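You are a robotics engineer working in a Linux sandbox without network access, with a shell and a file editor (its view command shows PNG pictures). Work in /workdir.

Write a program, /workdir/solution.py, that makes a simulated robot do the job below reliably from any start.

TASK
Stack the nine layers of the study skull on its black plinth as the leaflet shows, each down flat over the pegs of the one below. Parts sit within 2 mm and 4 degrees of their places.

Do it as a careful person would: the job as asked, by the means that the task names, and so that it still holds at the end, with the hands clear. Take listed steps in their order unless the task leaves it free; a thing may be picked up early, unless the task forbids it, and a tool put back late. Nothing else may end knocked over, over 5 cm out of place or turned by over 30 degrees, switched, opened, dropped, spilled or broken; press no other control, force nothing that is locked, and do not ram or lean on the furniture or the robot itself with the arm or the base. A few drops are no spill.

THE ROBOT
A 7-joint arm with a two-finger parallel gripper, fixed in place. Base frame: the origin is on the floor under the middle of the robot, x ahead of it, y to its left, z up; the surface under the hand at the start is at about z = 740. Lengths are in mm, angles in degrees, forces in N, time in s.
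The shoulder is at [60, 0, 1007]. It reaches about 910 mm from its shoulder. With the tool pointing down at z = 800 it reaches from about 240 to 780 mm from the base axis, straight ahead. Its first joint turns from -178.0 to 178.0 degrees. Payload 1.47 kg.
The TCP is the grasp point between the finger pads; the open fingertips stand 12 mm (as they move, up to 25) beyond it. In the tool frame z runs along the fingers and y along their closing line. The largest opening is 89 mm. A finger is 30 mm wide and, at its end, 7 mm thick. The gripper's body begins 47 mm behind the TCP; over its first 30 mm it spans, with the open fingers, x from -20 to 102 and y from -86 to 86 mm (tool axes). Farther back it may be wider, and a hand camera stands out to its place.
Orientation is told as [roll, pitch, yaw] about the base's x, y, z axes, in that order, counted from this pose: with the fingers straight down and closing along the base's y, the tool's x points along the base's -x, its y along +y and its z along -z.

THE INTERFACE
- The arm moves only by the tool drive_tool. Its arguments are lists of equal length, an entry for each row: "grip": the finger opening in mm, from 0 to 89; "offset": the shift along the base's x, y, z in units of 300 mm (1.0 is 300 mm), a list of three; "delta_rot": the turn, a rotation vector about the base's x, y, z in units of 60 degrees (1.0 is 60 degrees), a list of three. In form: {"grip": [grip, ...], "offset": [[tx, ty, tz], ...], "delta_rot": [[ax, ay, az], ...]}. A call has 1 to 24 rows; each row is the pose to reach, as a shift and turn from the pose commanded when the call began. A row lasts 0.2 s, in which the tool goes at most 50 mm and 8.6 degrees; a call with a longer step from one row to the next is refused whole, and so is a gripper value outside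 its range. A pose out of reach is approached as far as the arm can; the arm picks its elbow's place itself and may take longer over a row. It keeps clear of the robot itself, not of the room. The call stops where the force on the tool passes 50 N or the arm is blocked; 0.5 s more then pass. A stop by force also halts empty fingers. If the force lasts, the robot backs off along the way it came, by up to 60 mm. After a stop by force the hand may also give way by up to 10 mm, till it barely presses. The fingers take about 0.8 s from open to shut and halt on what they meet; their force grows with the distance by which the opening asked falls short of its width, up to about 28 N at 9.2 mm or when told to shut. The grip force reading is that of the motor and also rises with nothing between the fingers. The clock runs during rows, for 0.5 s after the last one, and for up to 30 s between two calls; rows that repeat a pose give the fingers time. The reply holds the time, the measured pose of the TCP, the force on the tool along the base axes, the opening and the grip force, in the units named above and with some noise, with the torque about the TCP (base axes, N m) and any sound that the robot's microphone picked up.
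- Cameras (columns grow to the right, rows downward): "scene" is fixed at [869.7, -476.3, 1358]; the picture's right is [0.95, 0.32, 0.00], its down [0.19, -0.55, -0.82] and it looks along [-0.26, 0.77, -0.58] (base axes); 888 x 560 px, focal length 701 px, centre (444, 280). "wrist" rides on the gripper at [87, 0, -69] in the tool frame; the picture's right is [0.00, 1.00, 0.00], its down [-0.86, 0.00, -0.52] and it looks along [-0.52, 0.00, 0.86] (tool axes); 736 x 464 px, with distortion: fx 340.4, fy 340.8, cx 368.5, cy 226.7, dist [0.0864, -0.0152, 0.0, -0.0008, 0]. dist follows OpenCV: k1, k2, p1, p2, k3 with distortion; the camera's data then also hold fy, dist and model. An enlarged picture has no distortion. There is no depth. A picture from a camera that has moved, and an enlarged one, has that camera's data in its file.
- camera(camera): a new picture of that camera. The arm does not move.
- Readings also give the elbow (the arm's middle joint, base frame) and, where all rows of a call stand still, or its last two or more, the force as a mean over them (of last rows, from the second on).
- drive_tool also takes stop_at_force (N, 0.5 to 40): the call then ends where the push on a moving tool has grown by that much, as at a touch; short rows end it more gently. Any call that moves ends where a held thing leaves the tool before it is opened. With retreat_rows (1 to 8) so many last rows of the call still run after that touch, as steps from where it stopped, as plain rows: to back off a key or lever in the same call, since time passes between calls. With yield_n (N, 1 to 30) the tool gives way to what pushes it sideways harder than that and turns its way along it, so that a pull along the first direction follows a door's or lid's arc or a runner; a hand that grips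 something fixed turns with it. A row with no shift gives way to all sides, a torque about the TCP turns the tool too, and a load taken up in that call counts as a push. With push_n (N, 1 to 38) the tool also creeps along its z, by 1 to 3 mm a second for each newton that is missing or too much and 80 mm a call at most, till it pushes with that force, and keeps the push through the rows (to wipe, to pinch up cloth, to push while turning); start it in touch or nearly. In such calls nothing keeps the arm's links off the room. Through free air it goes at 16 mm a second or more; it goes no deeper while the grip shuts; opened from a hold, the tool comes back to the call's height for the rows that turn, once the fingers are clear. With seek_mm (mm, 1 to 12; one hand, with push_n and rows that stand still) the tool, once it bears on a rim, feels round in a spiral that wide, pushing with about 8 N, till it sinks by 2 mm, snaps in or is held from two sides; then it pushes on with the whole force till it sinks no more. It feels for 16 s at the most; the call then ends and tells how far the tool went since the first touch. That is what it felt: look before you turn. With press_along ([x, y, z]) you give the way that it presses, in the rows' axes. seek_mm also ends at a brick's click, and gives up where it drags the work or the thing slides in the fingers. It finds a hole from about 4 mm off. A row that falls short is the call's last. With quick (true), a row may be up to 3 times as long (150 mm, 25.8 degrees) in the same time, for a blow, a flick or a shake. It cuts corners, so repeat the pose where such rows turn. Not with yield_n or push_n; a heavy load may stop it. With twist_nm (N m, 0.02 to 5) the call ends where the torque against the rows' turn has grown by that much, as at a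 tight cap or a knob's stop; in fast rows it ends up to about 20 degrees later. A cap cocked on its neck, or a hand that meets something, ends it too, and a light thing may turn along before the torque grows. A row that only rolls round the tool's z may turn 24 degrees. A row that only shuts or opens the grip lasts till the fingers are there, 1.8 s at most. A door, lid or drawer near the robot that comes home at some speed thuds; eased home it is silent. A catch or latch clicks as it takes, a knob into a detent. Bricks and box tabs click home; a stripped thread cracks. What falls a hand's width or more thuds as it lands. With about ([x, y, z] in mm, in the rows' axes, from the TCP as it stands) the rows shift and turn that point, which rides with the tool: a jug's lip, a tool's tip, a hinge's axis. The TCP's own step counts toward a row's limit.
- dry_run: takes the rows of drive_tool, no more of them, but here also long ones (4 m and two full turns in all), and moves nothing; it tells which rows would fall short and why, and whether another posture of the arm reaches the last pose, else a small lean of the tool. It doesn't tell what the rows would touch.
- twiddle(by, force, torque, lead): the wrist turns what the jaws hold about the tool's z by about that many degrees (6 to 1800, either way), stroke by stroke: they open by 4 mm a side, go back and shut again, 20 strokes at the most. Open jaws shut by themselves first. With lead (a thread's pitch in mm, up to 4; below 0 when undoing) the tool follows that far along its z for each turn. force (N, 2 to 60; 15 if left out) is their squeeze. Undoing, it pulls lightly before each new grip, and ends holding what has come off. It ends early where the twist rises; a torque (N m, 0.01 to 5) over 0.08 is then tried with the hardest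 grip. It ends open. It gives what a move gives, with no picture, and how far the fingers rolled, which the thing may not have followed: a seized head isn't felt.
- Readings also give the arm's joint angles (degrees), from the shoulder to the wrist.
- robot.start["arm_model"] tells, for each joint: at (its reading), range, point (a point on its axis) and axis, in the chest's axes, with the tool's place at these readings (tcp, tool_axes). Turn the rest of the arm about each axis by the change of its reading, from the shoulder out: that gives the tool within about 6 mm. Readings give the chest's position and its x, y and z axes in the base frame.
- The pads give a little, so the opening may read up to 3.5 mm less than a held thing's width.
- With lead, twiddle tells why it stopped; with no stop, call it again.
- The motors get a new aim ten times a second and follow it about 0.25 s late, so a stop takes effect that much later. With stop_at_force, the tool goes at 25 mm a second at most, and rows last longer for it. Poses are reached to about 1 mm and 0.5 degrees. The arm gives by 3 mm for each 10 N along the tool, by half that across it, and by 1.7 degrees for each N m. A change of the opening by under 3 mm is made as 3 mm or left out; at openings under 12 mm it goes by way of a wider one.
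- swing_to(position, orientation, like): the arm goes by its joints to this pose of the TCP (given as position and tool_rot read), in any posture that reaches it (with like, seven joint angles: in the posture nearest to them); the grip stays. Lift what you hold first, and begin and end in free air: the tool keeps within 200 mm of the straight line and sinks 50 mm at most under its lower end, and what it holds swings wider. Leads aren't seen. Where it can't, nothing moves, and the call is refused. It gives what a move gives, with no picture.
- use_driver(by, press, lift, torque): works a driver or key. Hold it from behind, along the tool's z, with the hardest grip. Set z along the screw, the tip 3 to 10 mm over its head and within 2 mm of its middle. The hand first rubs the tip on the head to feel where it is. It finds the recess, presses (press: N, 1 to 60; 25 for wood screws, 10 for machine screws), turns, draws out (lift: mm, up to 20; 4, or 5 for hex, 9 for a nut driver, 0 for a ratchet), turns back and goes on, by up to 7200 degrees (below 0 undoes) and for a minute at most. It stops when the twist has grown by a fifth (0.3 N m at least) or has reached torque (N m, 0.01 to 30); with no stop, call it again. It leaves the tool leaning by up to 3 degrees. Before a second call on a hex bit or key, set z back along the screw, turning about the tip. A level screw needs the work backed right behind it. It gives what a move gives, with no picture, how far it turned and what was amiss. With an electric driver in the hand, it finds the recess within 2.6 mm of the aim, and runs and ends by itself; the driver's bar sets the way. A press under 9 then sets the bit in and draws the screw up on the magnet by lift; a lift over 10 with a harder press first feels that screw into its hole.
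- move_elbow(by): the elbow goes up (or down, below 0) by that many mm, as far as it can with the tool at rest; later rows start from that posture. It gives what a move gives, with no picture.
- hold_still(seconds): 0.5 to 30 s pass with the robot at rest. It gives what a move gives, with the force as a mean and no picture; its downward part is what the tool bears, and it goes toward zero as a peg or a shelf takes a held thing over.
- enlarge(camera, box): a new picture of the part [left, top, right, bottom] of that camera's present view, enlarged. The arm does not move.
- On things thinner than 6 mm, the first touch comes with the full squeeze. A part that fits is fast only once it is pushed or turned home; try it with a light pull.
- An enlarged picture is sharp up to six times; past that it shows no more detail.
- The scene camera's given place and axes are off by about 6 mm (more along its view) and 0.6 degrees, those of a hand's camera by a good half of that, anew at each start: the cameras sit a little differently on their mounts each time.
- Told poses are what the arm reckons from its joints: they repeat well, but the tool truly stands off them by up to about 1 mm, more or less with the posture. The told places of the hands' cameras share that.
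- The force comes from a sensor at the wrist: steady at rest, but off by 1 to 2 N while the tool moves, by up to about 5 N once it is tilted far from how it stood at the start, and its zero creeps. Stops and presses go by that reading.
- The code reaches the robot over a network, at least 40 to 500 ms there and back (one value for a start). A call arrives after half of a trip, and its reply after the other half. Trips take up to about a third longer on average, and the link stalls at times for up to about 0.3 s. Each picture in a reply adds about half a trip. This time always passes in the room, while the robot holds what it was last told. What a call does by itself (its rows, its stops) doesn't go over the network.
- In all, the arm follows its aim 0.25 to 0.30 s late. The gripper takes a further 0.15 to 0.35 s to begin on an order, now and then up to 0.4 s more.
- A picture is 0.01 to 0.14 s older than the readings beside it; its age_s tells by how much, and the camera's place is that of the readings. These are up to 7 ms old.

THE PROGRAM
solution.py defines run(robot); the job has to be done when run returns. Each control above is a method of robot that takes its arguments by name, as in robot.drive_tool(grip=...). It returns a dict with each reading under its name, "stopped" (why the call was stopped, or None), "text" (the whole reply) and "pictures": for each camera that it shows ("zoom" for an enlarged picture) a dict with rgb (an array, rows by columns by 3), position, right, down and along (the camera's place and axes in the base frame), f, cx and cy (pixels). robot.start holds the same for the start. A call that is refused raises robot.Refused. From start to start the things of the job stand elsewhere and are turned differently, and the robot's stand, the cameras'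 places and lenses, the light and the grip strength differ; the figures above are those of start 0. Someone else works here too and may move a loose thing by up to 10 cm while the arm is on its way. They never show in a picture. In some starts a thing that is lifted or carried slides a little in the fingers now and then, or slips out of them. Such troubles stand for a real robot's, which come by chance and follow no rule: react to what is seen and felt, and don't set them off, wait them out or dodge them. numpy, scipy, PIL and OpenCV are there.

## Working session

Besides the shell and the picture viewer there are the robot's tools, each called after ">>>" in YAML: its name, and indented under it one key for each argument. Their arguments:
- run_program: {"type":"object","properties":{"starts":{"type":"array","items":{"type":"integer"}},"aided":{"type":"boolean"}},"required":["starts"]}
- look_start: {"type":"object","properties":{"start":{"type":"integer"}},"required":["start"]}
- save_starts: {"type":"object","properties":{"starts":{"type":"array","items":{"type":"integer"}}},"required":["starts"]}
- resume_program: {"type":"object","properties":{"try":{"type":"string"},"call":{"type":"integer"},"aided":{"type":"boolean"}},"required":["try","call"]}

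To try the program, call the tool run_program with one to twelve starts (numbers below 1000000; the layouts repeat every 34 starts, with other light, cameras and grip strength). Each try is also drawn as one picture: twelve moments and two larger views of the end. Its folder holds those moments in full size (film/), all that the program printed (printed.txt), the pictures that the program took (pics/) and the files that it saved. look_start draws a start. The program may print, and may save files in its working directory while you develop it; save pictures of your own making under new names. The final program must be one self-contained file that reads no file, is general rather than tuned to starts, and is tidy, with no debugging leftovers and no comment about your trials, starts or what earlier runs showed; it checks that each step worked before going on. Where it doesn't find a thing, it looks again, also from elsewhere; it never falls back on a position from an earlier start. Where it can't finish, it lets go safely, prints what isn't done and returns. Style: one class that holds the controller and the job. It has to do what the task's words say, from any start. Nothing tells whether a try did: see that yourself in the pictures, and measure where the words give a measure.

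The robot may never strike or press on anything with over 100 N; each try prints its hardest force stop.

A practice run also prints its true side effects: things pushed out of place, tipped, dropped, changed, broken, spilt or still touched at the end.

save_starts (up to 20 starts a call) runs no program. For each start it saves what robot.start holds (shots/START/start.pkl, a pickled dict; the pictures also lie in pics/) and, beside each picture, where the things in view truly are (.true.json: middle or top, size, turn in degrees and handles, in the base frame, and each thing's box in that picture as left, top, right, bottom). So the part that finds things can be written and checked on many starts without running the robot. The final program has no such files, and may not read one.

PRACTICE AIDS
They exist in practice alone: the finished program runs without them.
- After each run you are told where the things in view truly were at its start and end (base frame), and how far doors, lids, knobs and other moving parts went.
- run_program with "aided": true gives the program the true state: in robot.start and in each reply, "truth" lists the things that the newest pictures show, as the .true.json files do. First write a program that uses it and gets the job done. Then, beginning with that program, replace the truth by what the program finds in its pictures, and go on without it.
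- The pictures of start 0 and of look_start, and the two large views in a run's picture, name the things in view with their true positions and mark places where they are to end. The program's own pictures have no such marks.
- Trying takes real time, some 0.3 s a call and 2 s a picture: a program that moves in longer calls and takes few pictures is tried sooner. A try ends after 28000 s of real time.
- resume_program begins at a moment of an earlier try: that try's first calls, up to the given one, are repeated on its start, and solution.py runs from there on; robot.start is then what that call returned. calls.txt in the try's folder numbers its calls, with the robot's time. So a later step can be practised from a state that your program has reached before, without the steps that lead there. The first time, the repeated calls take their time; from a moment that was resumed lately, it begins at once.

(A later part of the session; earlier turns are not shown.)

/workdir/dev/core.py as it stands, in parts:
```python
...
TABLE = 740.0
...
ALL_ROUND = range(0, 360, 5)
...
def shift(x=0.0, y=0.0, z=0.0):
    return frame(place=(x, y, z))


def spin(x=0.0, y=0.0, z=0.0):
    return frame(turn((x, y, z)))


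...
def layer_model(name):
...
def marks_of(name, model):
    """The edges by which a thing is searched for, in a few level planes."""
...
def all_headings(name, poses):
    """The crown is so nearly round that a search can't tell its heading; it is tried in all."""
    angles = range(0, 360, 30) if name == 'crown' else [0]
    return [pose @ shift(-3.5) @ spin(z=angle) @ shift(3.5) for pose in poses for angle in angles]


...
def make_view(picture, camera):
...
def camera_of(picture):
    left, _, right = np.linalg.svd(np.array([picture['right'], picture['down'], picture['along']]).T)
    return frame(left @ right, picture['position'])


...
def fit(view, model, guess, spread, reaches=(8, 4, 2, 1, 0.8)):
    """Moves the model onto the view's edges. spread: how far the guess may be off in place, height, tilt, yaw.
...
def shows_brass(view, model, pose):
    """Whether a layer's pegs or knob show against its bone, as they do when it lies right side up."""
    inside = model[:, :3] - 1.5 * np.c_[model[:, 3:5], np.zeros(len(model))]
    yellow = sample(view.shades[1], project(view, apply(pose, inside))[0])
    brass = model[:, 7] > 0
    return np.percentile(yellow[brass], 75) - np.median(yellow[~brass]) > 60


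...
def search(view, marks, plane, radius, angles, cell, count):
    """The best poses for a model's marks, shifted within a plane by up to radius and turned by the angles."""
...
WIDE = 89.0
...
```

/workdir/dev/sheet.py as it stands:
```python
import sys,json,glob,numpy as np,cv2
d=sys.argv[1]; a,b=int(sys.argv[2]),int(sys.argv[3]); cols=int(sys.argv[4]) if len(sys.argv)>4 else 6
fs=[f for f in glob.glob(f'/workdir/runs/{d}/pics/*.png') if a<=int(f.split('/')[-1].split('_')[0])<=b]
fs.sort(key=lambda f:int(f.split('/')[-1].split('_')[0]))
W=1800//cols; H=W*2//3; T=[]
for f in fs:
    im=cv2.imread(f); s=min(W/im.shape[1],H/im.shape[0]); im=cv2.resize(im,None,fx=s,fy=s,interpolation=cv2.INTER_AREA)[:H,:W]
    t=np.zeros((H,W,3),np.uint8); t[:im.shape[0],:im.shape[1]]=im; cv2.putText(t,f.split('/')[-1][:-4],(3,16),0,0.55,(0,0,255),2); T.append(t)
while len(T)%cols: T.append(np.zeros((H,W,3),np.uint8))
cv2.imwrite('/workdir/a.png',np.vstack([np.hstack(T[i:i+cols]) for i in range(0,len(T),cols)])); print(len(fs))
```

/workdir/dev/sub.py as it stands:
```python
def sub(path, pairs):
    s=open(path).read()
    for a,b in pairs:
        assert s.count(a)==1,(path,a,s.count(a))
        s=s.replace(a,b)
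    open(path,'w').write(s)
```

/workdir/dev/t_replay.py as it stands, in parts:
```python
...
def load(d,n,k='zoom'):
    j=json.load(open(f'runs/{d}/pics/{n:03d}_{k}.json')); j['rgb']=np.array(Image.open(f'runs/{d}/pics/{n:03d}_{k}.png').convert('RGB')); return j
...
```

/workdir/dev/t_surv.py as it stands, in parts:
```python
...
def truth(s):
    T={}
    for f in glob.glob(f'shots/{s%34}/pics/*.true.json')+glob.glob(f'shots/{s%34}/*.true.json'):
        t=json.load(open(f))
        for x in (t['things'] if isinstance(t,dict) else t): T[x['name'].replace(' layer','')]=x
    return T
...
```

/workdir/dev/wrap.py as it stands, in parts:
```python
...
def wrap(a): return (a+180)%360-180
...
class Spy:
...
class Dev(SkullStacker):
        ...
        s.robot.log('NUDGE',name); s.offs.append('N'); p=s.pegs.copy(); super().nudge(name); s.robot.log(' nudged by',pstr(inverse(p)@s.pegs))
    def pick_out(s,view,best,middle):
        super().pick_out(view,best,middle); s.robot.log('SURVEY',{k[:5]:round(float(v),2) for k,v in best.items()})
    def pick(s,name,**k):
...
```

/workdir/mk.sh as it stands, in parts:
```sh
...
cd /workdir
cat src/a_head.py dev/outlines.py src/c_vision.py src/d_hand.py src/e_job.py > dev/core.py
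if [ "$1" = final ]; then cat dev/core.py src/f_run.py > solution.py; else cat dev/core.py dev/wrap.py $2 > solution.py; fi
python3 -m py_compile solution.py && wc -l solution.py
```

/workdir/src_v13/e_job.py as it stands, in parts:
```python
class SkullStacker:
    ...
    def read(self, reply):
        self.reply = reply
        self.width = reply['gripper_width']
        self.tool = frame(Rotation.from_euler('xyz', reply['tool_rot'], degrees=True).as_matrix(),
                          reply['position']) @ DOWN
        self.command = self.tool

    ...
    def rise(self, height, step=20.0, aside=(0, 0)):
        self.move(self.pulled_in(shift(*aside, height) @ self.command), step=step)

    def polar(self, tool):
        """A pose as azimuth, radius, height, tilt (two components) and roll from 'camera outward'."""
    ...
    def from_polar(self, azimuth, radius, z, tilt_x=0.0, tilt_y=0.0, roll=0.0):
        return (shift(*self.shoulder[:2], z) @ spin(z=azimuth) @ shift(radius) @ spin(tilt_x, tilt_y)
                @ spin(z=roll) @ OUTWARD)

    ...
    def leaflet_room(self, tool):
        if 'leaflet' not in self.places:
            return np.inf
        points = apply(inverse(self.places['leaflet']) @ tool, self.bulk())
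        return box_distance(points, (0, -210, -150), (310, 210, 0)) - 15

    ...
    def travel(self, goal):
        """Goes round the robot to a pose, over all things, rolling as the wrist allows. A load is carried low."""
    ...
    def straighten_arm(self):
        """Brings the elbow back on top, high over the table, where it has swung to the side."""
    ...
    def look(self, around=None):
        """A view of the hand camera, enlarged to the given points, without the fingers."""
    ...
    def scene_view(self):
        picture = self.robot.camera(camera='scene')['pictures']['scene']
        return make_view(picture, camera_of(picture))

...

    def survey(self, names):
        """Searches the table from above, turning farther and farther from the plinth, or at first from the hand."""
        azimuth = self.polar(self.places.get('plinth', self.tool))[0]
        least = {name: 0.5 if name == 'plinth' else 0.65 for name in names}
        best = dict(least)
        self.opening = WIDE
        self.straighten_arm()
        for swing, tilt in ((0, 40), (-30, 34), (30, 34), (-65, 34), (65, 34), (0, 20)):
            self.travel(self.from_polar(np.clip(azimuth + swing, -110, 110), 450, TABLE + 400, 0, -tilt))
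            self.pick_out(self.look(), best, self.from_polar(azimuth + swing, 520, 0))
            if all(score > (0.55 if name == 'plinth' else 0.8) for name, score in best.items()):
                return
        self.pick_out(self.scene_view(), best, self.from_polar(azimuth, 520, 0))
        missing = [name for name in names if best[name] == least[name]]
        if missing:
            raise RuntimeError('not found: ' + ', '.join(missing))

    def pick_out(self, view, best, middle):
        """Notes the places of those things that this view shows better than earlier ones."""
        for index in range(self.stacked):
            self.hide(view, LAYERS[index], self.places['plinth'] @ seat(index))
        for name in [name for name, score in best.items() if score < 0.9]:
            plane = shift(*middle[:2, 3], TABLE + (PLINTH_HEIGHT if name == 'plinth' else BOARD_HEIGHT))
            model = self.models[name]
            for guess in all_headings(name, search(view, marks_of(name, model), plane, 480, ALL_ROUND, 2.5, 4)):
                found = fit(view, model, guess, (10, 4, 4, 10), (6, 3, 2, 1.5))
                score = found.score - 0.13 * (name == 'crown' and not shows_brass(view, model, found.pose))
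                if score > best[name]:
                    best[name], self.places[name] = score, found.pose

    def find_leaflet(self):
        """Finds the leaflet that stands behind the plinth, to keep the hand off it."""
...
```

View /workdir/a.png

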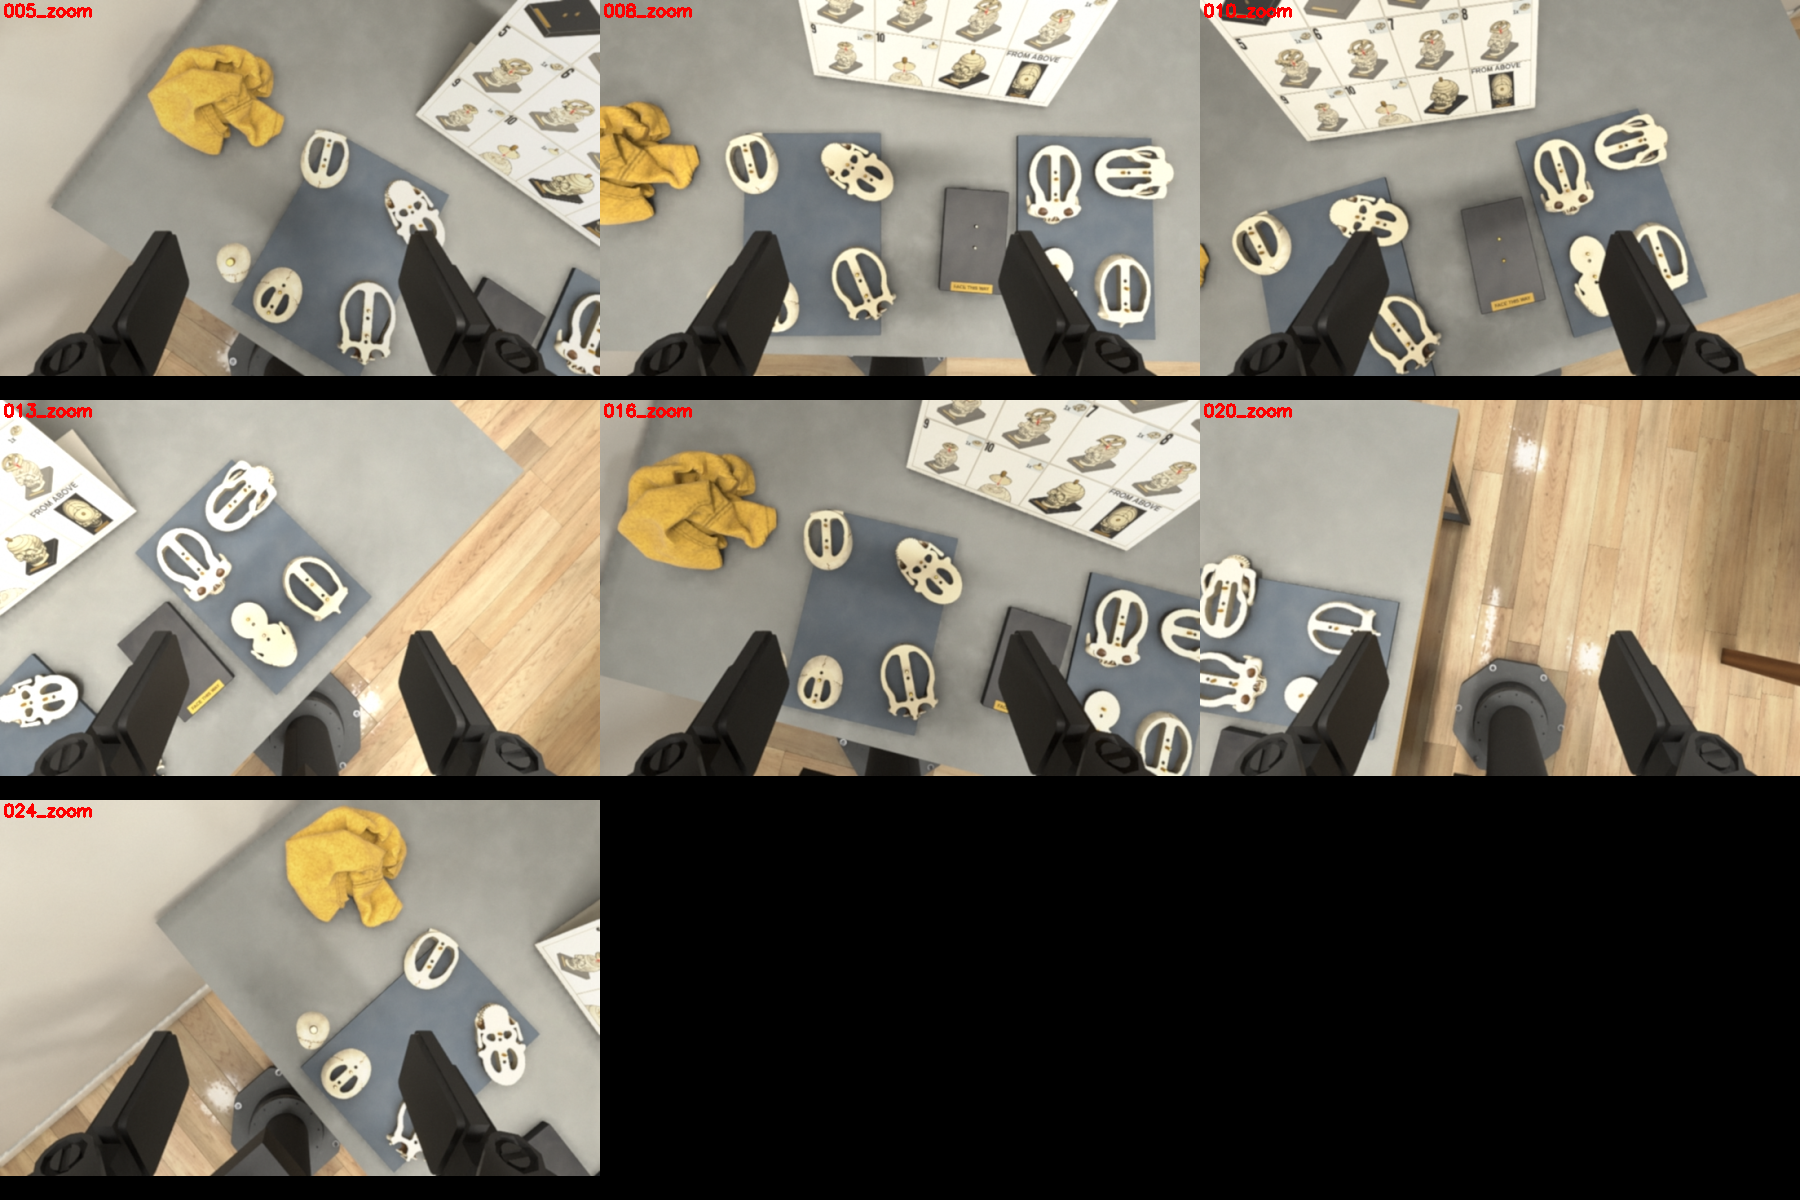

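```bash
cd /workdir && cat > dev/t_312.py <<'E'
import sys,json,glob; sys.path.insert(0,'dev')
from core import *
def view(f):
    j=json.load(open(f[:-4]+'.json')); j['rgb']=cv2.imread(f)[:,:,::-1].copy(); return make_view(j,camera_of(j))
if __name__=='__main__':
  m=layer_model('crown')
  for f in sorted(glob.glob('runs/073_start312/pics/0[0-3]*.png')):
    if 'wrist' in f: continue
    v=view(f); print(f[-13:])
    plane=shift(400,200,748)
    for g in search(v,marks_of('crown',m),plane,480,ALL_ROUND,2.5,8)+[shift(358,309,740)@spin(z=40)]:
        q=max((fit(v,m,p,(10,4,4,10),(6,3,2,1.5)) for p in all_headings('crown',[g])),key=lambda q:q.score)
        print('   ',g[:2,3].round(),q.pose[:3,3].round(),round(q.score,2),shows_brass(v,m,q.pose),'<--' if np.hypot(*(q.pose[:2,3]-(356,307)))<20 else '')
E
python3 dev/t_312.py | grep -A9 -E "005|024|027|028"; python3 -c "
import cv2
im=cv2.imread('runs/073_start312/pics/024_zoom.png'); cv2.imwrite('a.png',cv2.resize(im[240:330,330:450],None,fx=6,fy=6,interpolation=cv2.INTER_CUBIC))"
```

```text
/005_zoom.png
    [360. 315.] [357. 316. 739.] 0.95 False <--
    [365. 218.] [359. 227. 749.] 0.3 False 
    [338. 222.] [335. 223. 748.] 0.42 False 
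    [600. 125.] [594. 118. 748.] 0.4 False 
    [602.  98.] [602. 102. 749.] 0.35 False 
    [512. 472.] [519. 461. 749.] 0.25 False 
    [590. 400.] [591. 397. 747.] 0.32 False 
    [570. 270.] [567. 265. 748.] 0.4 False 
    [358. 309.] [356. 317. 736.] 0.97 False <--
--
/024_zoom.png
    [352. 315.] [354. 315. 739.] 0.69 False <--
    [360. 225.] [361. 226. 748.] 0.31 False 
    [590. 100.] [600.  98. 749.] 0.32 False 
    [602. 122.] [592. 121. 747.] 0.49 False 
    [332. 220.] [332. 218. 749.] 0.33 False 
    [588. 398.] [591. 398. 748.] 0.35 False 
    [568. 275.] [564. 270. 748.] 0.35 False 
    [512. 480.] [513. 480. 748.] 0.27 False 
    [358. 309.] [354. 315. 736.] 0.67 False <--
/027_zoom.png
    [362. 312.] [365. 309. 747.] 0.6 True <--
    [ 435. -252.] [ 427. -255.  750.] 0.48 False 
    [582. 258.] [574. 270. 749.] 0.39 False 
    [ 360. -252.] [ 358. -253.  749.] 0.44 False 
    [418.  70.] [419.  69. 748.] 0.32 False 
    [615. 270.] [622. 271. 748.] 0.37 False 
    [402. 105.] [403. 104. 748.] 0.37 False 
    [595. 102.] [595. 103. 748.] 0.27 False 
    [358. 309.] [363. 315. 740.] 0.68 True <--
028_scene.png
    [360. 315.] [359. 315. 747.] 0.87 True <--
    [ 430. -258.] [ 436. -253.  749.] 0.51 False 
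    [605. 405.] [601. 405. 748.] 0.56 False 
    [ 520. -240.] [ 519. -238.  748.] 0.32 True 
    [578. 268.] [584. 263. 748.] 0.5 False 
    [ 352. -258.] [ 356. -254.  748.] 0.41 False 
    [ 600. -232.] [ 602. -231.  748.] 0.33 False 
    [362. 215.] [362. 217. 748.] 0.47 False 
    [358. 309.] [361. 321. 740.] 0.9 True <--
```

View /workdir/a.png

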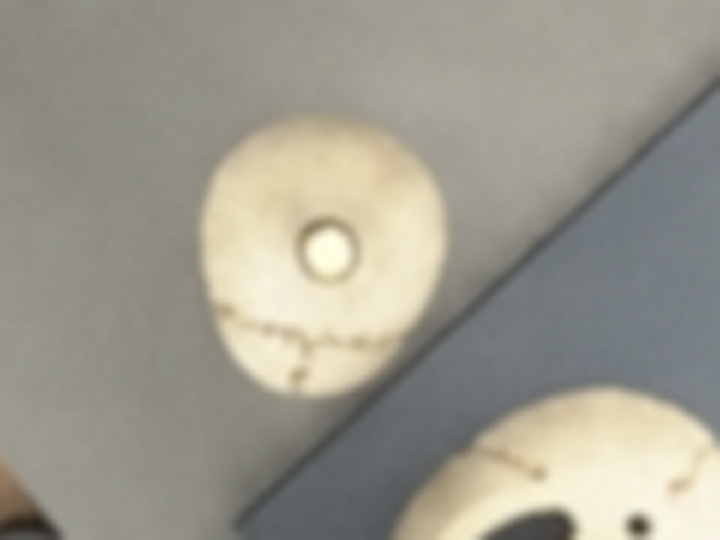

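```bash
cd /workdir && python3 dev/sheet.py 073_start321 1 400 10
```

```text
57
```

View /workdir/a.png

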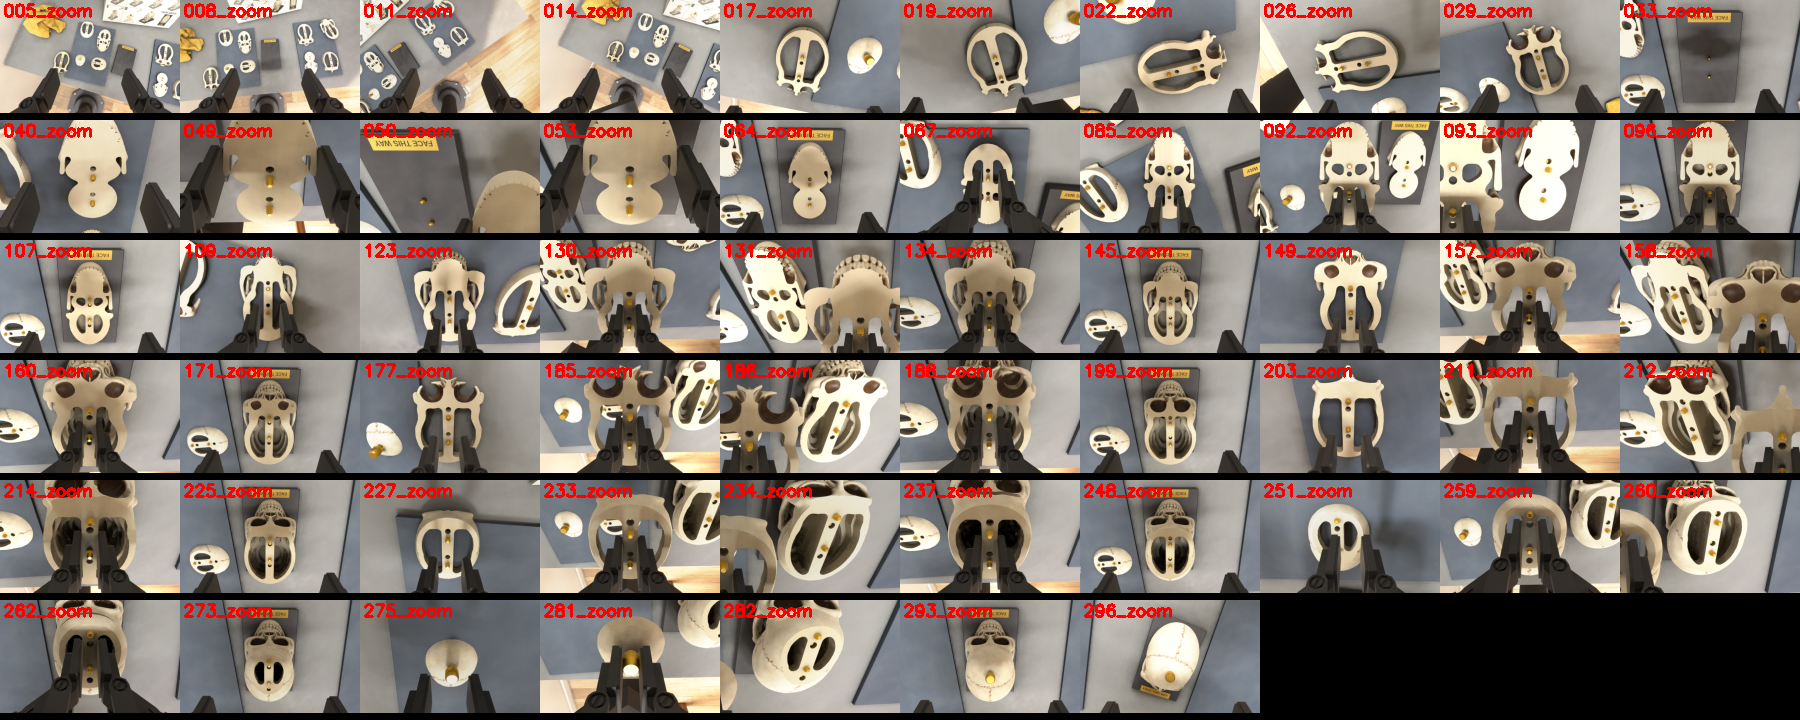

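View /workdir/runs/073_start321/film.png

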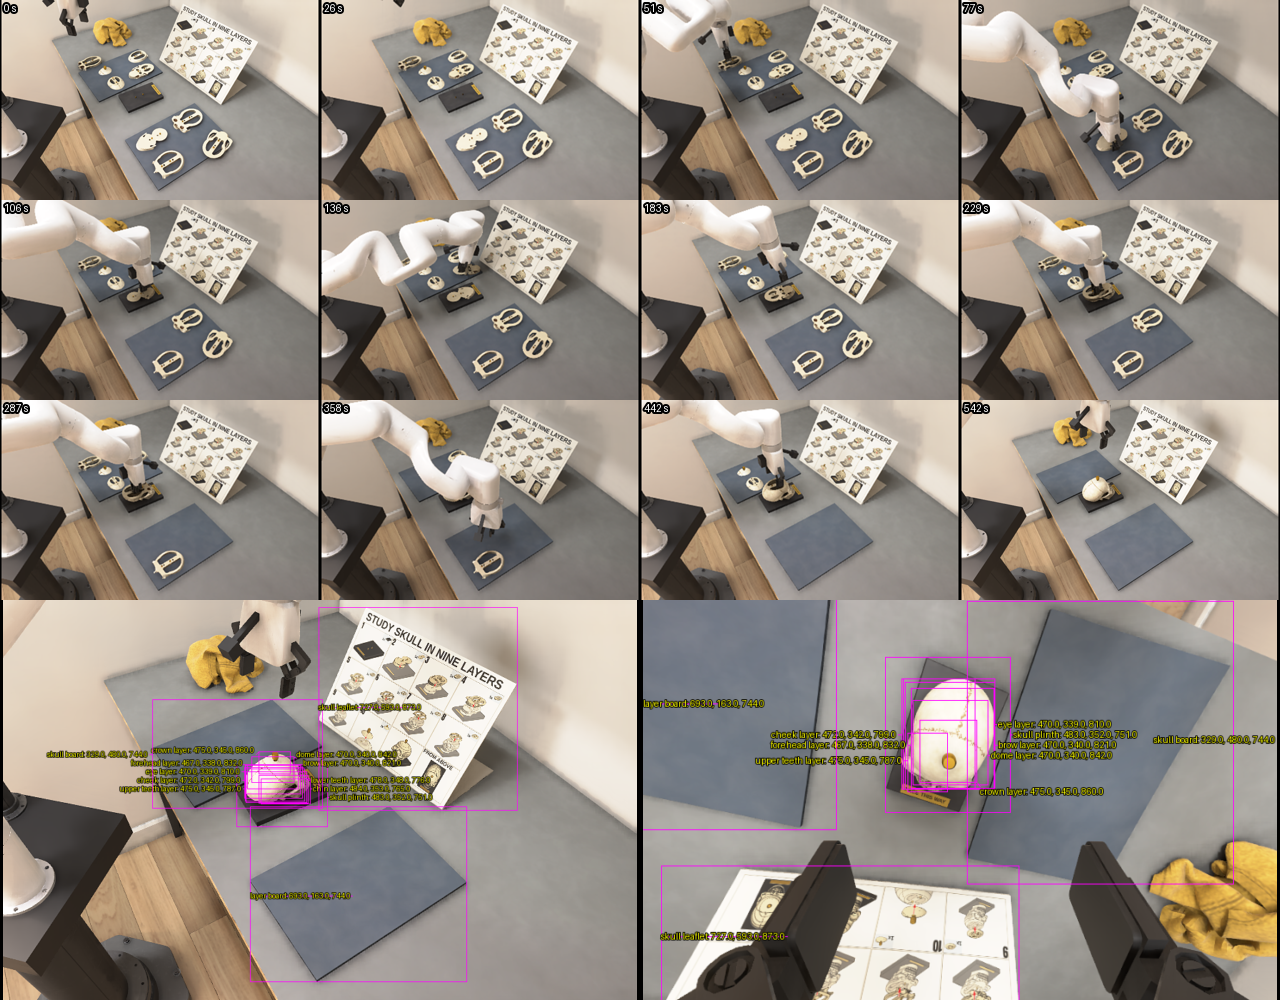

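```bash
cd /workdir && python3 - <<'E'
import cv2,glob,numpy as np
fs=sorted(glob.glob('runs/073_start321/film/*.png')); ims=[cv2.imread(f) for f in fs]; print(ims[0].shape)
h,w=ims[0].shape[:2]
T=[]
for f,im in zip(fs,ims):
    d=np.clip(128+2*(im.astype(int)-ims[0]),0,255).astype(np.uint8)[int(h*.15):int(h*.6),int(w*.18):int(w*.58)]
    d=cv2.resize(d,(440,310)); cv2.putText(d,f.split('/')[-1],(3,16),0,.55,(0,0,255),2); T.append(d)
cv2.imwrite('a.png',np.vstack([np.hstack(T[i:i+4]) for i in (0,4,8)]))
E
sed -n 50,80p runs/073_start321/calls.txt | tr '\n' ';'
```

```text
(400, 640, 3)
50 113.5 s enlarge;51 115.1 s drive_tool;52 118.8 s drive_tool;53 120.0 s drive_tool;54 121.9 s drive_tool;55 127.3 s drive_tool;56 130.1 s drive_tool;57 133.9 s drive_tool;58 135.5 s drive_tool;59 137.8 s drive_tool;60 139.3 s drive_tool;61 141.1 s drive_tool;62 146.2 s drive_tool;63 150.1 s drive_tool;64 150.2 s enlarge;65 151.8 s drive_tool;66 155.5 s drive_tool;67 156.8 s drive_tool;68 158.7 s drive_tool;69 161.5 s drive_tool;70 161.7 s enlarge;71 161.9 s enlarge;72 164.1 s drive_tool;73 164.2 s enlarge;74 165.8 s drive_tool;75 168.8 s drive_tool;76 173.7 s drive_tool;77 174.9 s drive_tool;78 177.2 s drive_tool;79 178.7 s drive_tool;80 180.6 s drive_tool;
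```

View /workdir/a.png

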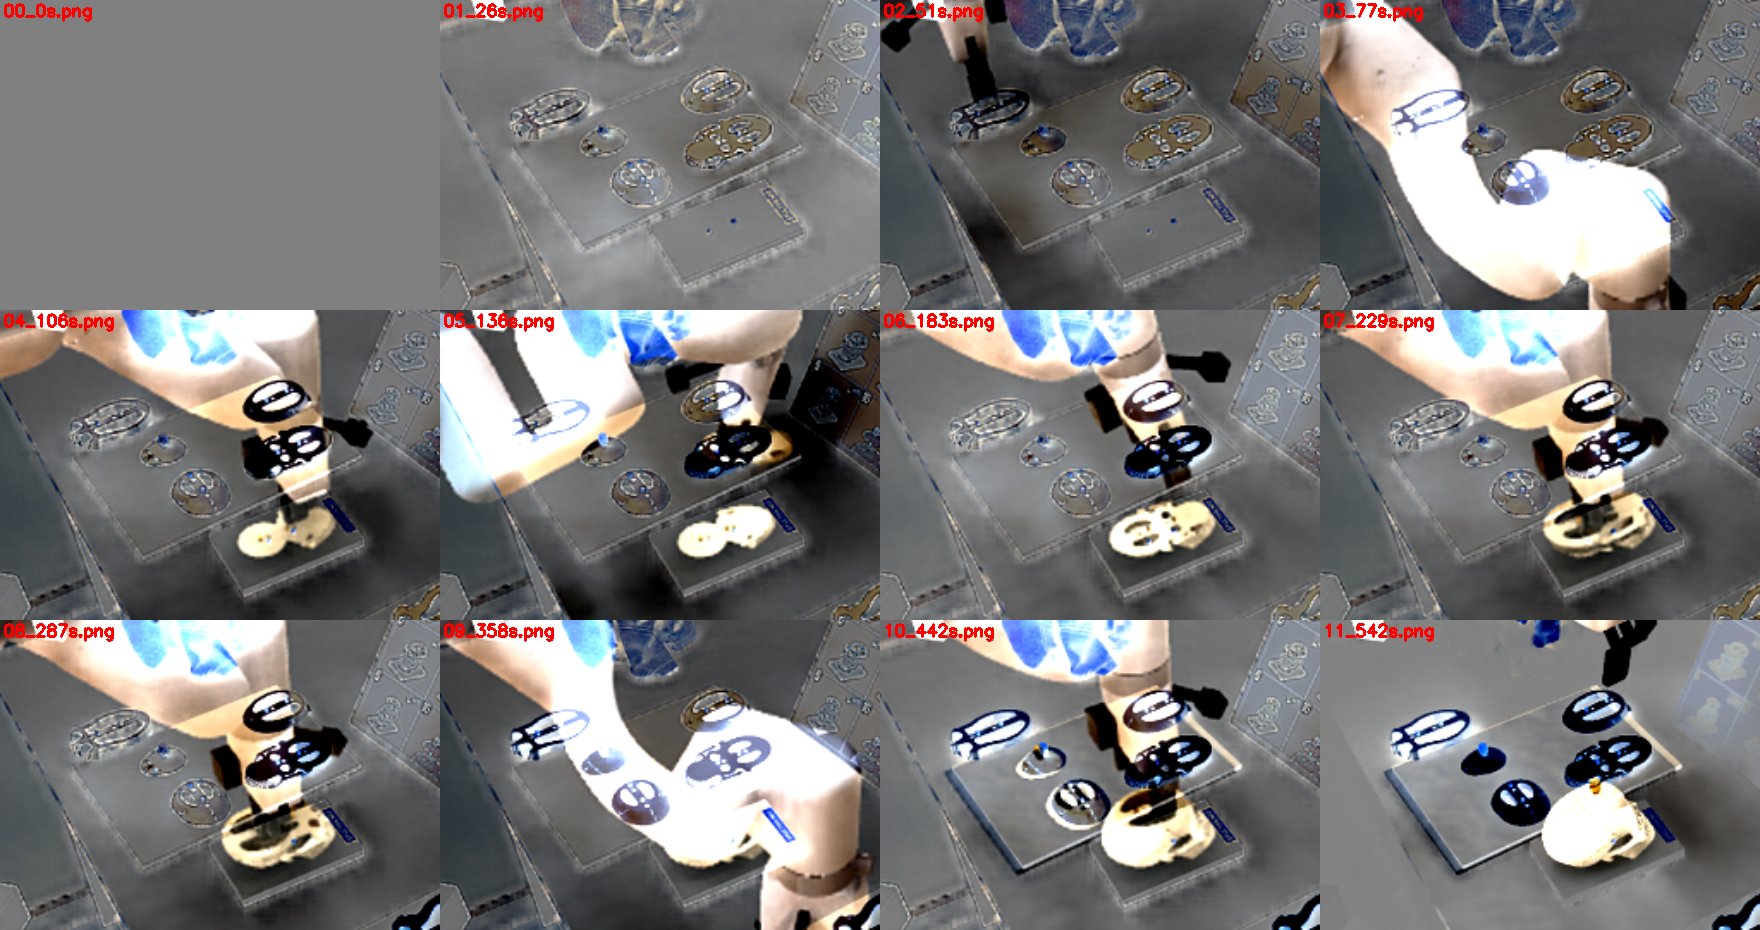

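```bash
cd /workdir && awk '$2>385 && $2<440' runs/073_start321/calls.txt | tr '\n' ';'; cat > solution.py <<'E'
def run(robot):
    s=robot.start; print({k:s.get(k) for k in ('position','tool_rot','force','gripper_width','joint angles')})
    r=robot.camera(camera='scene'); robot.camera(camera='wrist')
    t=r['truth']
    for x in (t['things'] if isinstance(t,dict) else t):
        if x['name'] in ('skull board','forehead layer','dome layer'): print(x['name'],x['centre'],x.get('yaw'),x.get('tilt'))
E
python3 dev/sheet.py 073_start321 225 248 3
```

```text
179 390.1 s drive_tool;180 392.9 s drive_tool;181 394.4 s drive_tool;182 396.7 s drive_tool;183 397.9 s drive_tool;184 399.8 s drive_tool;185 402.1 s drive_tool;186 402.2 s enlarge;187 406.6 s drive_tool;188 406.7 s enlarge;189 408.4 s drive_tool;190 412.0 s drive_tool;191 413.5 s drive_tool;192 415.4 s drive_tool;193 418.7 s drive_tool;194 418.8 s enlarge;195 419.0 s enlarge;196 421.2 s drive_tool;197 421.3 s enlarge;198 422.9 s drive_tool;199 426.3 s drive_tool;200 431.4 s drive_tool;201 434.8 s drive_tool;202 436.1 s drive_tool;203 438.3 s drive_tool;204 439.8 s drive_tool;6
```

View /workdir/a.png

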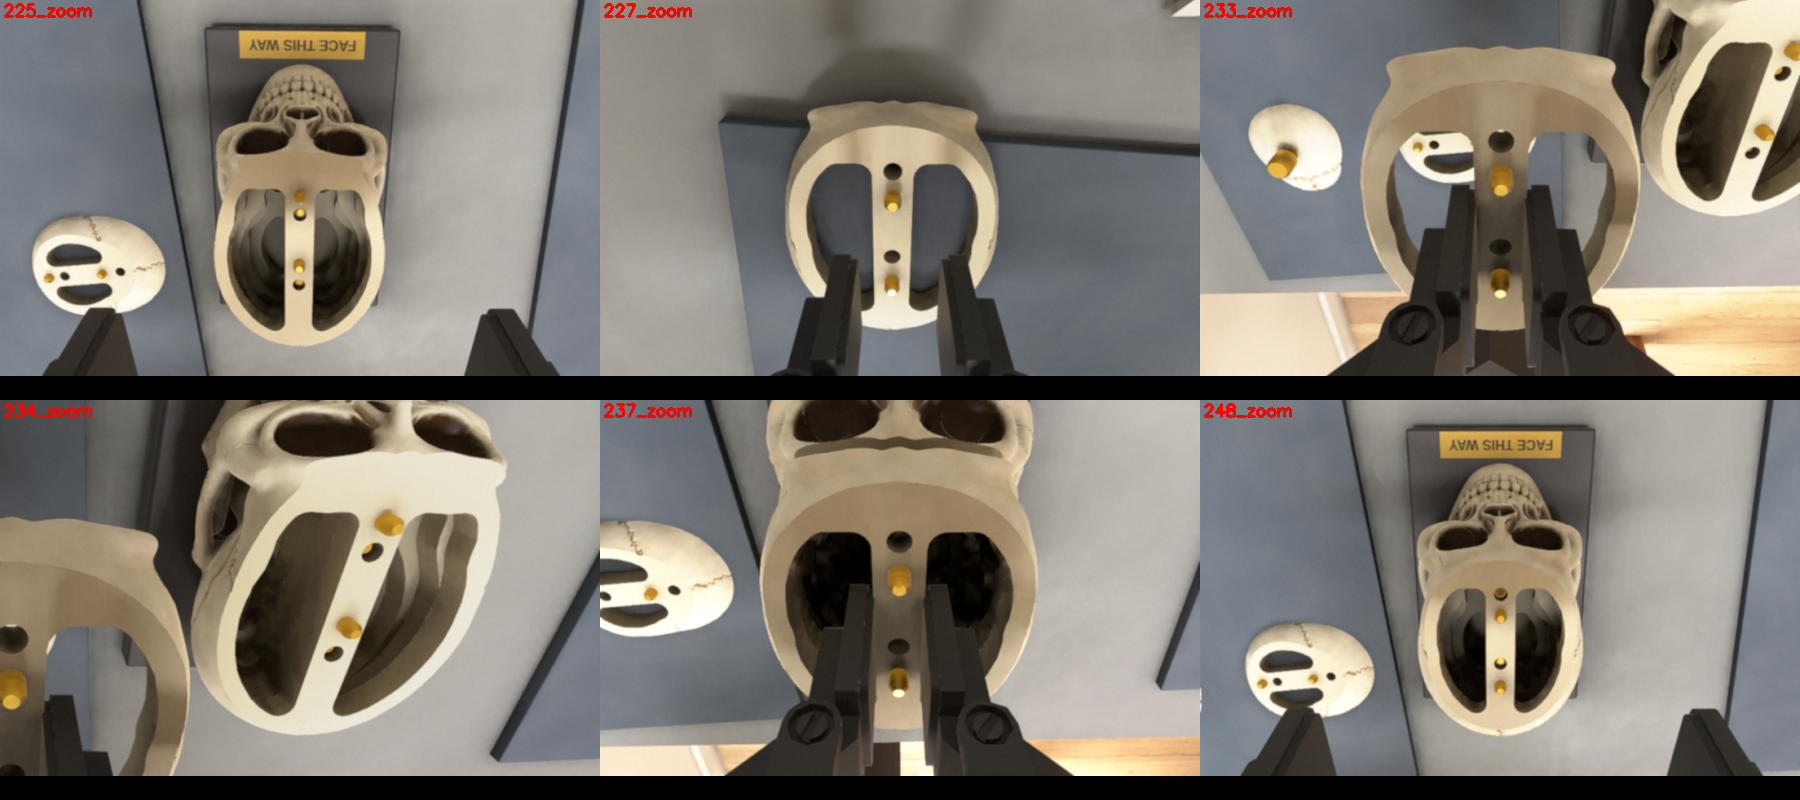

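>>> resume_program:
  try: "073_start321"
  call: 192
  aided: true

```text
start 321: the program ran to its end; ended at 416 s after 2 calls; force stops 0; side effects: ls layer7 is still touched; picture: runs/074_start321/film.png
truly, at the start (base frame, mm): skull plinth middle [483.0, 351.0, 751.0], turned 133.0 degrees; chin layer middle [590.0, 139.0, 757.0], turned -43.0 degrees; lower teeth layer middle [437.0, 516.0, 757.0], turned -42.0 degrees; upper teeth layer middle [837.0, 178.0, 757.0], turned 155.0 degrees; cheek layer middle [710.0, 268.0, 757.0], turned -43.0 degrees; eye layer middle [156.0, 522.0, 753.0], turned -40.0 degrees; brow layer middle [673.0, 56.0, 757.0], turned -43.0 degrees; forehead layer middle [383.0, 628.0, 757.0], turned 142.0 degrees; dome layer middle [342.0, 409.0, 756.0], turned -131.0 degrees; crown layer middle [258.0, 481.0, 762.0], turned 143.0 degrees; skull board middle [336.0, 491.0, 744.0], turned -42.0 degrees
truly, at the end (base frame, mm): skull plinth middle [483.0, 352.0, 751.0], turned 133.0 degrees; chin layer middle [484.0, 353.0, 765.0], turned 133.0 degrees; lower teeth layer middle [479.0, 348.0, 776.0], turned 133.0 degrees; upper teeth layer middle [475.0, 344.0, 787.0], turned 133.0 degrees; cheek layer middle [472.0, 341.0, 799.0], turned 133.0 degrees; eye layer middle [470.0, 339.0, 810.0], turned 133.0 degrees; brow layer middle [470.0, 340.0, 821.0], turned 133.0 degrees; forehead layer middle [383.0, 628.0, 772.0], turned 142.0 degrees; dome layer middle [339.0, 402.0, 756.0], turned -131.0 degrees; crown layer middle [254.0, 474.0, 762.0], turned 144.0 degrees; skull board middle [329.0, 480.0, 744.0], turned -41.0 degrees; yellow t-shirt middle [175.0, 789.0, 775.0], its own corners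 (two of the hem, then the upper outer ends) [[115.0, 813.0, 741.0], [184.0, 811.0, 741.0], [240.0, 707.0, 742.0], [164.0, 744.0, 741.0]], the middle of its top edge [172.0, 763.0, 817.0], 17% lying open; skull leaflet middle [727.0, 593.0, 873.0], turned -36.0 degrees
{'position': [383.5, 626.5, 790.9], 'tool_rot': [0.0, 0.1, -127.8], 'force': [-0.2, -0.6, -0.4], 'gripper_width': 14.0, 'joint angles': [62.1, 61.9, 1.2, 51.0, -1.1, 67.1, 10.9]}
forehead layer [383.0, 628.0, 772.0] 142.0 0
dome layer [339.0, 402.0, 756.0] -131.0 0
skull board [329.0, 480.0, 744.0] -41.0 0
```

>>> resume_program:
  try: "073_start321"
  call: 191
  aided: true

```text
start 321: the program ran to its end; ended at 414 s after 2 calls; force stops 0; side effects: ls layer7 is still touched; picture: runs/075_start321/film.png
truly, at the start (base frame, mm): skull plinth middle [483.0, 351.0, 751.0], turned 133.0 degrees; chin layer middle [590.0, 139.0, 757.0], turned -43.0 degrees; lower teeth layer middle [437.0, 516.0, 757.0], turned -42.0 degrees; upper teeth layer middle [837.0, 178.0, 757.0], turned 155.0 degrees; cheek layer middle [710.0, 268.0, 757.0], turned -43.0 degrees; eye layer middle [156.0, 522.0, 753.0], turned -40.0 degrees; brow layer middle [673.0, 56.0, 757.0], turned -43.0 degrees; forehead layer middle [383.0, 628.0, 757.0], turned 142.0 degrees; dome layer middle [342.0, 409.0, 756.0], turned -131.0 degrees; crown layer middle [258.0, 481.0, 762.0], turned 143.0 degrees; skull board middle [336.0, 491.0, 744.0], turned -42.0 degrees
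truly, at the end (base frame, mm): skull plinth middle [483.0, 352.0, 751.0], turned 133.0 degrees; chin layer middle [484.0, 353.0, 765.0], turned 133.0 degrees; lower teeth layer middle [479.0, 348.0, 776.0], turned 133.0 degrees; upper teeth layer middle [475.0, 344.0, 787.0], turned 133.0 degrees; cheek layer middle [472.0, 341.0, 799.0], turned 133.0 degrees; eye layer middle [470.0, 339.0, 810.0], turned 133.0 degrees; brow layer middle [470.0, 340.0, 821.0], turned 133.0 degrees; forehead layer middle [383.0, 628.0, 757.0], turned 142.0 degrees; dome layer middle [339.0, 402.0, 756.0], turned -131.0 degrees; crown layer middle [254.0, 474.0, 762.0], turned 144.0 degrees; skull board middle [329.0, 480.0, 744.0], turned -41.0 degrees; yellow t-shirt middle [175.0, 789.0, 775.0], its own corners (two of the hem, then the upper outer ends) [[115.0, 813.0, 741.0], [184.0, 811.0, 741.0], [240.0, 707.0, 742.0], [164.0, 744.0, 741.0]], the middle of its top edge [172.0, 763.0, 817.0], 17% lying open; skull leaflet middle [727.0, 593.0, 873.0], turned -36.0 degrees
{'position': [383.5, 626.5, 775.8], 'tool_rot': [0.0, 0.1, -127.8], 'force': [0.2, -0.7, 0.4], 'gripper_width': 14.0, 'joint angles': [62.2, 63.0, 1.1, 51.3, -1.1, 65.6, 10.9]}
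forehead layer [383.0, 628.0, 757.0] 143.0 0
dome layer [339.0, 402.0, 756.0] -131.0 0
skull board [329.0, 480.0, 744.0] -41.0 0
```

>>> resume_program:
  try: "073_start321"
  call: 190
  aided: true

```text
start 321: the program ran to its end; ended at 412 s after 2 calls; force stops 0; side effects: none; picture: runs/076_start321/film.png
truly, at the start (base frame, mm): skull plinth middle [483.0, 351.0, 751.0], turned 133.0 degrees; chin layer middle [590.0, 139.0, 757.0], turned -43.0 degrees; lower teeth layer middle [437.0, 516.0, 757.0], turned -42.0 degrees; upper teeth layer middle [837.0, 178.0, 757.0], turned 155.0 degrees; cheek layer middle [710.0, 268.0, 757.0], turned -43.0 degrees; eye layer middle [156.0, 522.0, 753.0], turned -40.0 degrees; brow layer middle [673.0, 56.0, 757.0], turned -43.0 degrees; forehead layer middle [383.0, 628.0, 757.0], turned 142.0 degrees; dome layer middle [342.0, 409.0, 756.0], turned -131.0 degrees; crown layer middle [258.0, 481.0, 762.0], turned 143.0 degrees; skull board middle [336.0, 491.0, 744.0], turned -42.0 degrees
truly, at the end (base frame, mm): skull plinth middle [483.0, 352.0, 751.0], turned 133.0 degrees; chin layer middle [484.0, 353.0, 765.0], turned 133.0 degrees; lower teeth layer middle [479.0, 348.0, 776.0], turned 133.0 degrees; upper teeth layer middle [475.0, 344.0, 787.0], turned 133.0 degrees; cheek layer middle [472.0, 341.0, 799.0], turned 133.0 degrees; eye layer middle [470.0, 339.0, 810.0], turned 133.0 degrees; brow layer middle [470.0, 340.0, 821.0], turned 133.0 degrees; forehead layer middle [383.0, 628.0, 757.0], turned 142.0 degrees; dome layer middle [342.0, 409.0, 756.0], turned -131.0 degrees; crown layer middle [258.0, 481.0, 762.0], turned 143.0 degrees; skull board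 middle [336.0, 491.0, 744.0], turned -42.0 degrees; yellow t-shirt middle [175.0, 789.0, 775.0], its own corners (two of the hem, then the upper outer ends) [[115.0, 813.0, 741.0], [184.0, 811.0, 741.0], [240.0, 707.0, 742.0], [164.0, 744.0, 741.0]], the middle of its top edge [172.0, 763.0, 817.0], 17% lying open; skull leaflet middle [727.0, 593.0, 873.0], turned -36.0 degrees
{'position': [383.6, 626.6, 775.6], 'tool_rot': [0.0, 0.1, -127.8], 'force': [0.0, -0.2, 0.3], 'gripper_width': 23.7, 'joint angles': [62.2, 63.1, 1.1, 51.2, -1.1, 65.6, 10.9]}
forehead layer [383.0, 628.0, 757.0] 142.0 0
dome layer [342.0, 409.0, 756.0] -131.0 0
skull board [336.0, 491.0, 744.0] -42.0 0
```

```bash
cd /workdir && python3 - <<'E'
import sys; sys.path.insert(0,'dev')
from sub import sub
s=open('src/e_job.py').read()
a=s.index('    def survey(self, names):'); b=s.index('    def pick_out(')
new='''    def survey(self, names):
        """Searches the table from above, turning farther and farther from the plinth, or at first from the hand.

        As the fingers or a glare may hide a thing, each further round looks from other places.
        """
        azimuth = self.polar(self.places.get('plinth', self.tool))[0]
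        least = {name: 0.5 if name == 'plinth' else 0.65 for name in names}
        best = dict(least)
        self.opening = WIDE
        self.straighten_arm()
        for middle, radius, height in ((azimuth, 450, 400), (azimuth + 15, 370, 340), (azimuth - 15, 520, 300)):
            for swing, tilt in ((0, 40), (-30, 34), (30, 34), (-65, 34), (65, 34), (0, 20)):
                self.travel(self.from_polar(np.clip(middle + swing, -110, 110), radius, TABLE + height, 0, -tilt))
                self.pick_out(self.look(), best, self.from_polar(middle + swing, 520, 0), 480)
                if all(score > (0.55 if name == 'plinth' else 0.8) for name, score in best.items()):
                    return
            self.pick_out(self.scene_view(), best, self.from_polar(middle, 520, 0), 620)
            missing = [name for name in names if best[name] == least[name]]
            if not missing:
                return
        raise RuntimeError('not found: ' + ', '.join(missing))

'''
open('src/e_job.py','w').write(s[:a]+new+s[b:])
sub('src/e_job.py',[("def pick_out(self, view, best, middle):","def pick_out(self, view, best, middle, radius):"),
("plane, 480, ALL_ROUND, 2.5, 4)","plane, radius, ALL_ROUND, 2.5, 4)")])
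sub('dev/wrap.py',[("def pick_out(s,view,best,middle):\n        super().pick_out(view,best,middle)","def pick_out(s,view,best,*a):\n        super().pick_out(view,best,*a)")])
E
cat > dev/x_surv.py <<'E'

def run(robot):
    spy=Spy(robot); d=Dev(spy); spy.job=d
    d.rise(max(TABLE + 340 - d.tool[2, 3], 0)); d.survey(['plinth']); d.find_leaflet()
    po=d.pick_out; out=[]
    def blind(view,best,*a):
        b={'crown':0.3}; po(view,b,*a); t=spy.truth.get('crown')
        ok=t and b['crown']>.3 and np.hypot(*(d.places['crown'][:2,3]-t['centre'][:2]))<35
        out.append(f"{b['crown']:.2f}{'+' if ok else '-'} L{d.leaflet_room(d.tool):.0f} q{d.reply['joint angles'][2]:.0f}")
    d.pick_out=blind
    try: d.survey(['crown'])
    except RuntimeError as e: print(e)
    print(' | '.join(out))
E
./mk.sh dev dev/x_surv.py
```

```text
1419 solution.py
```

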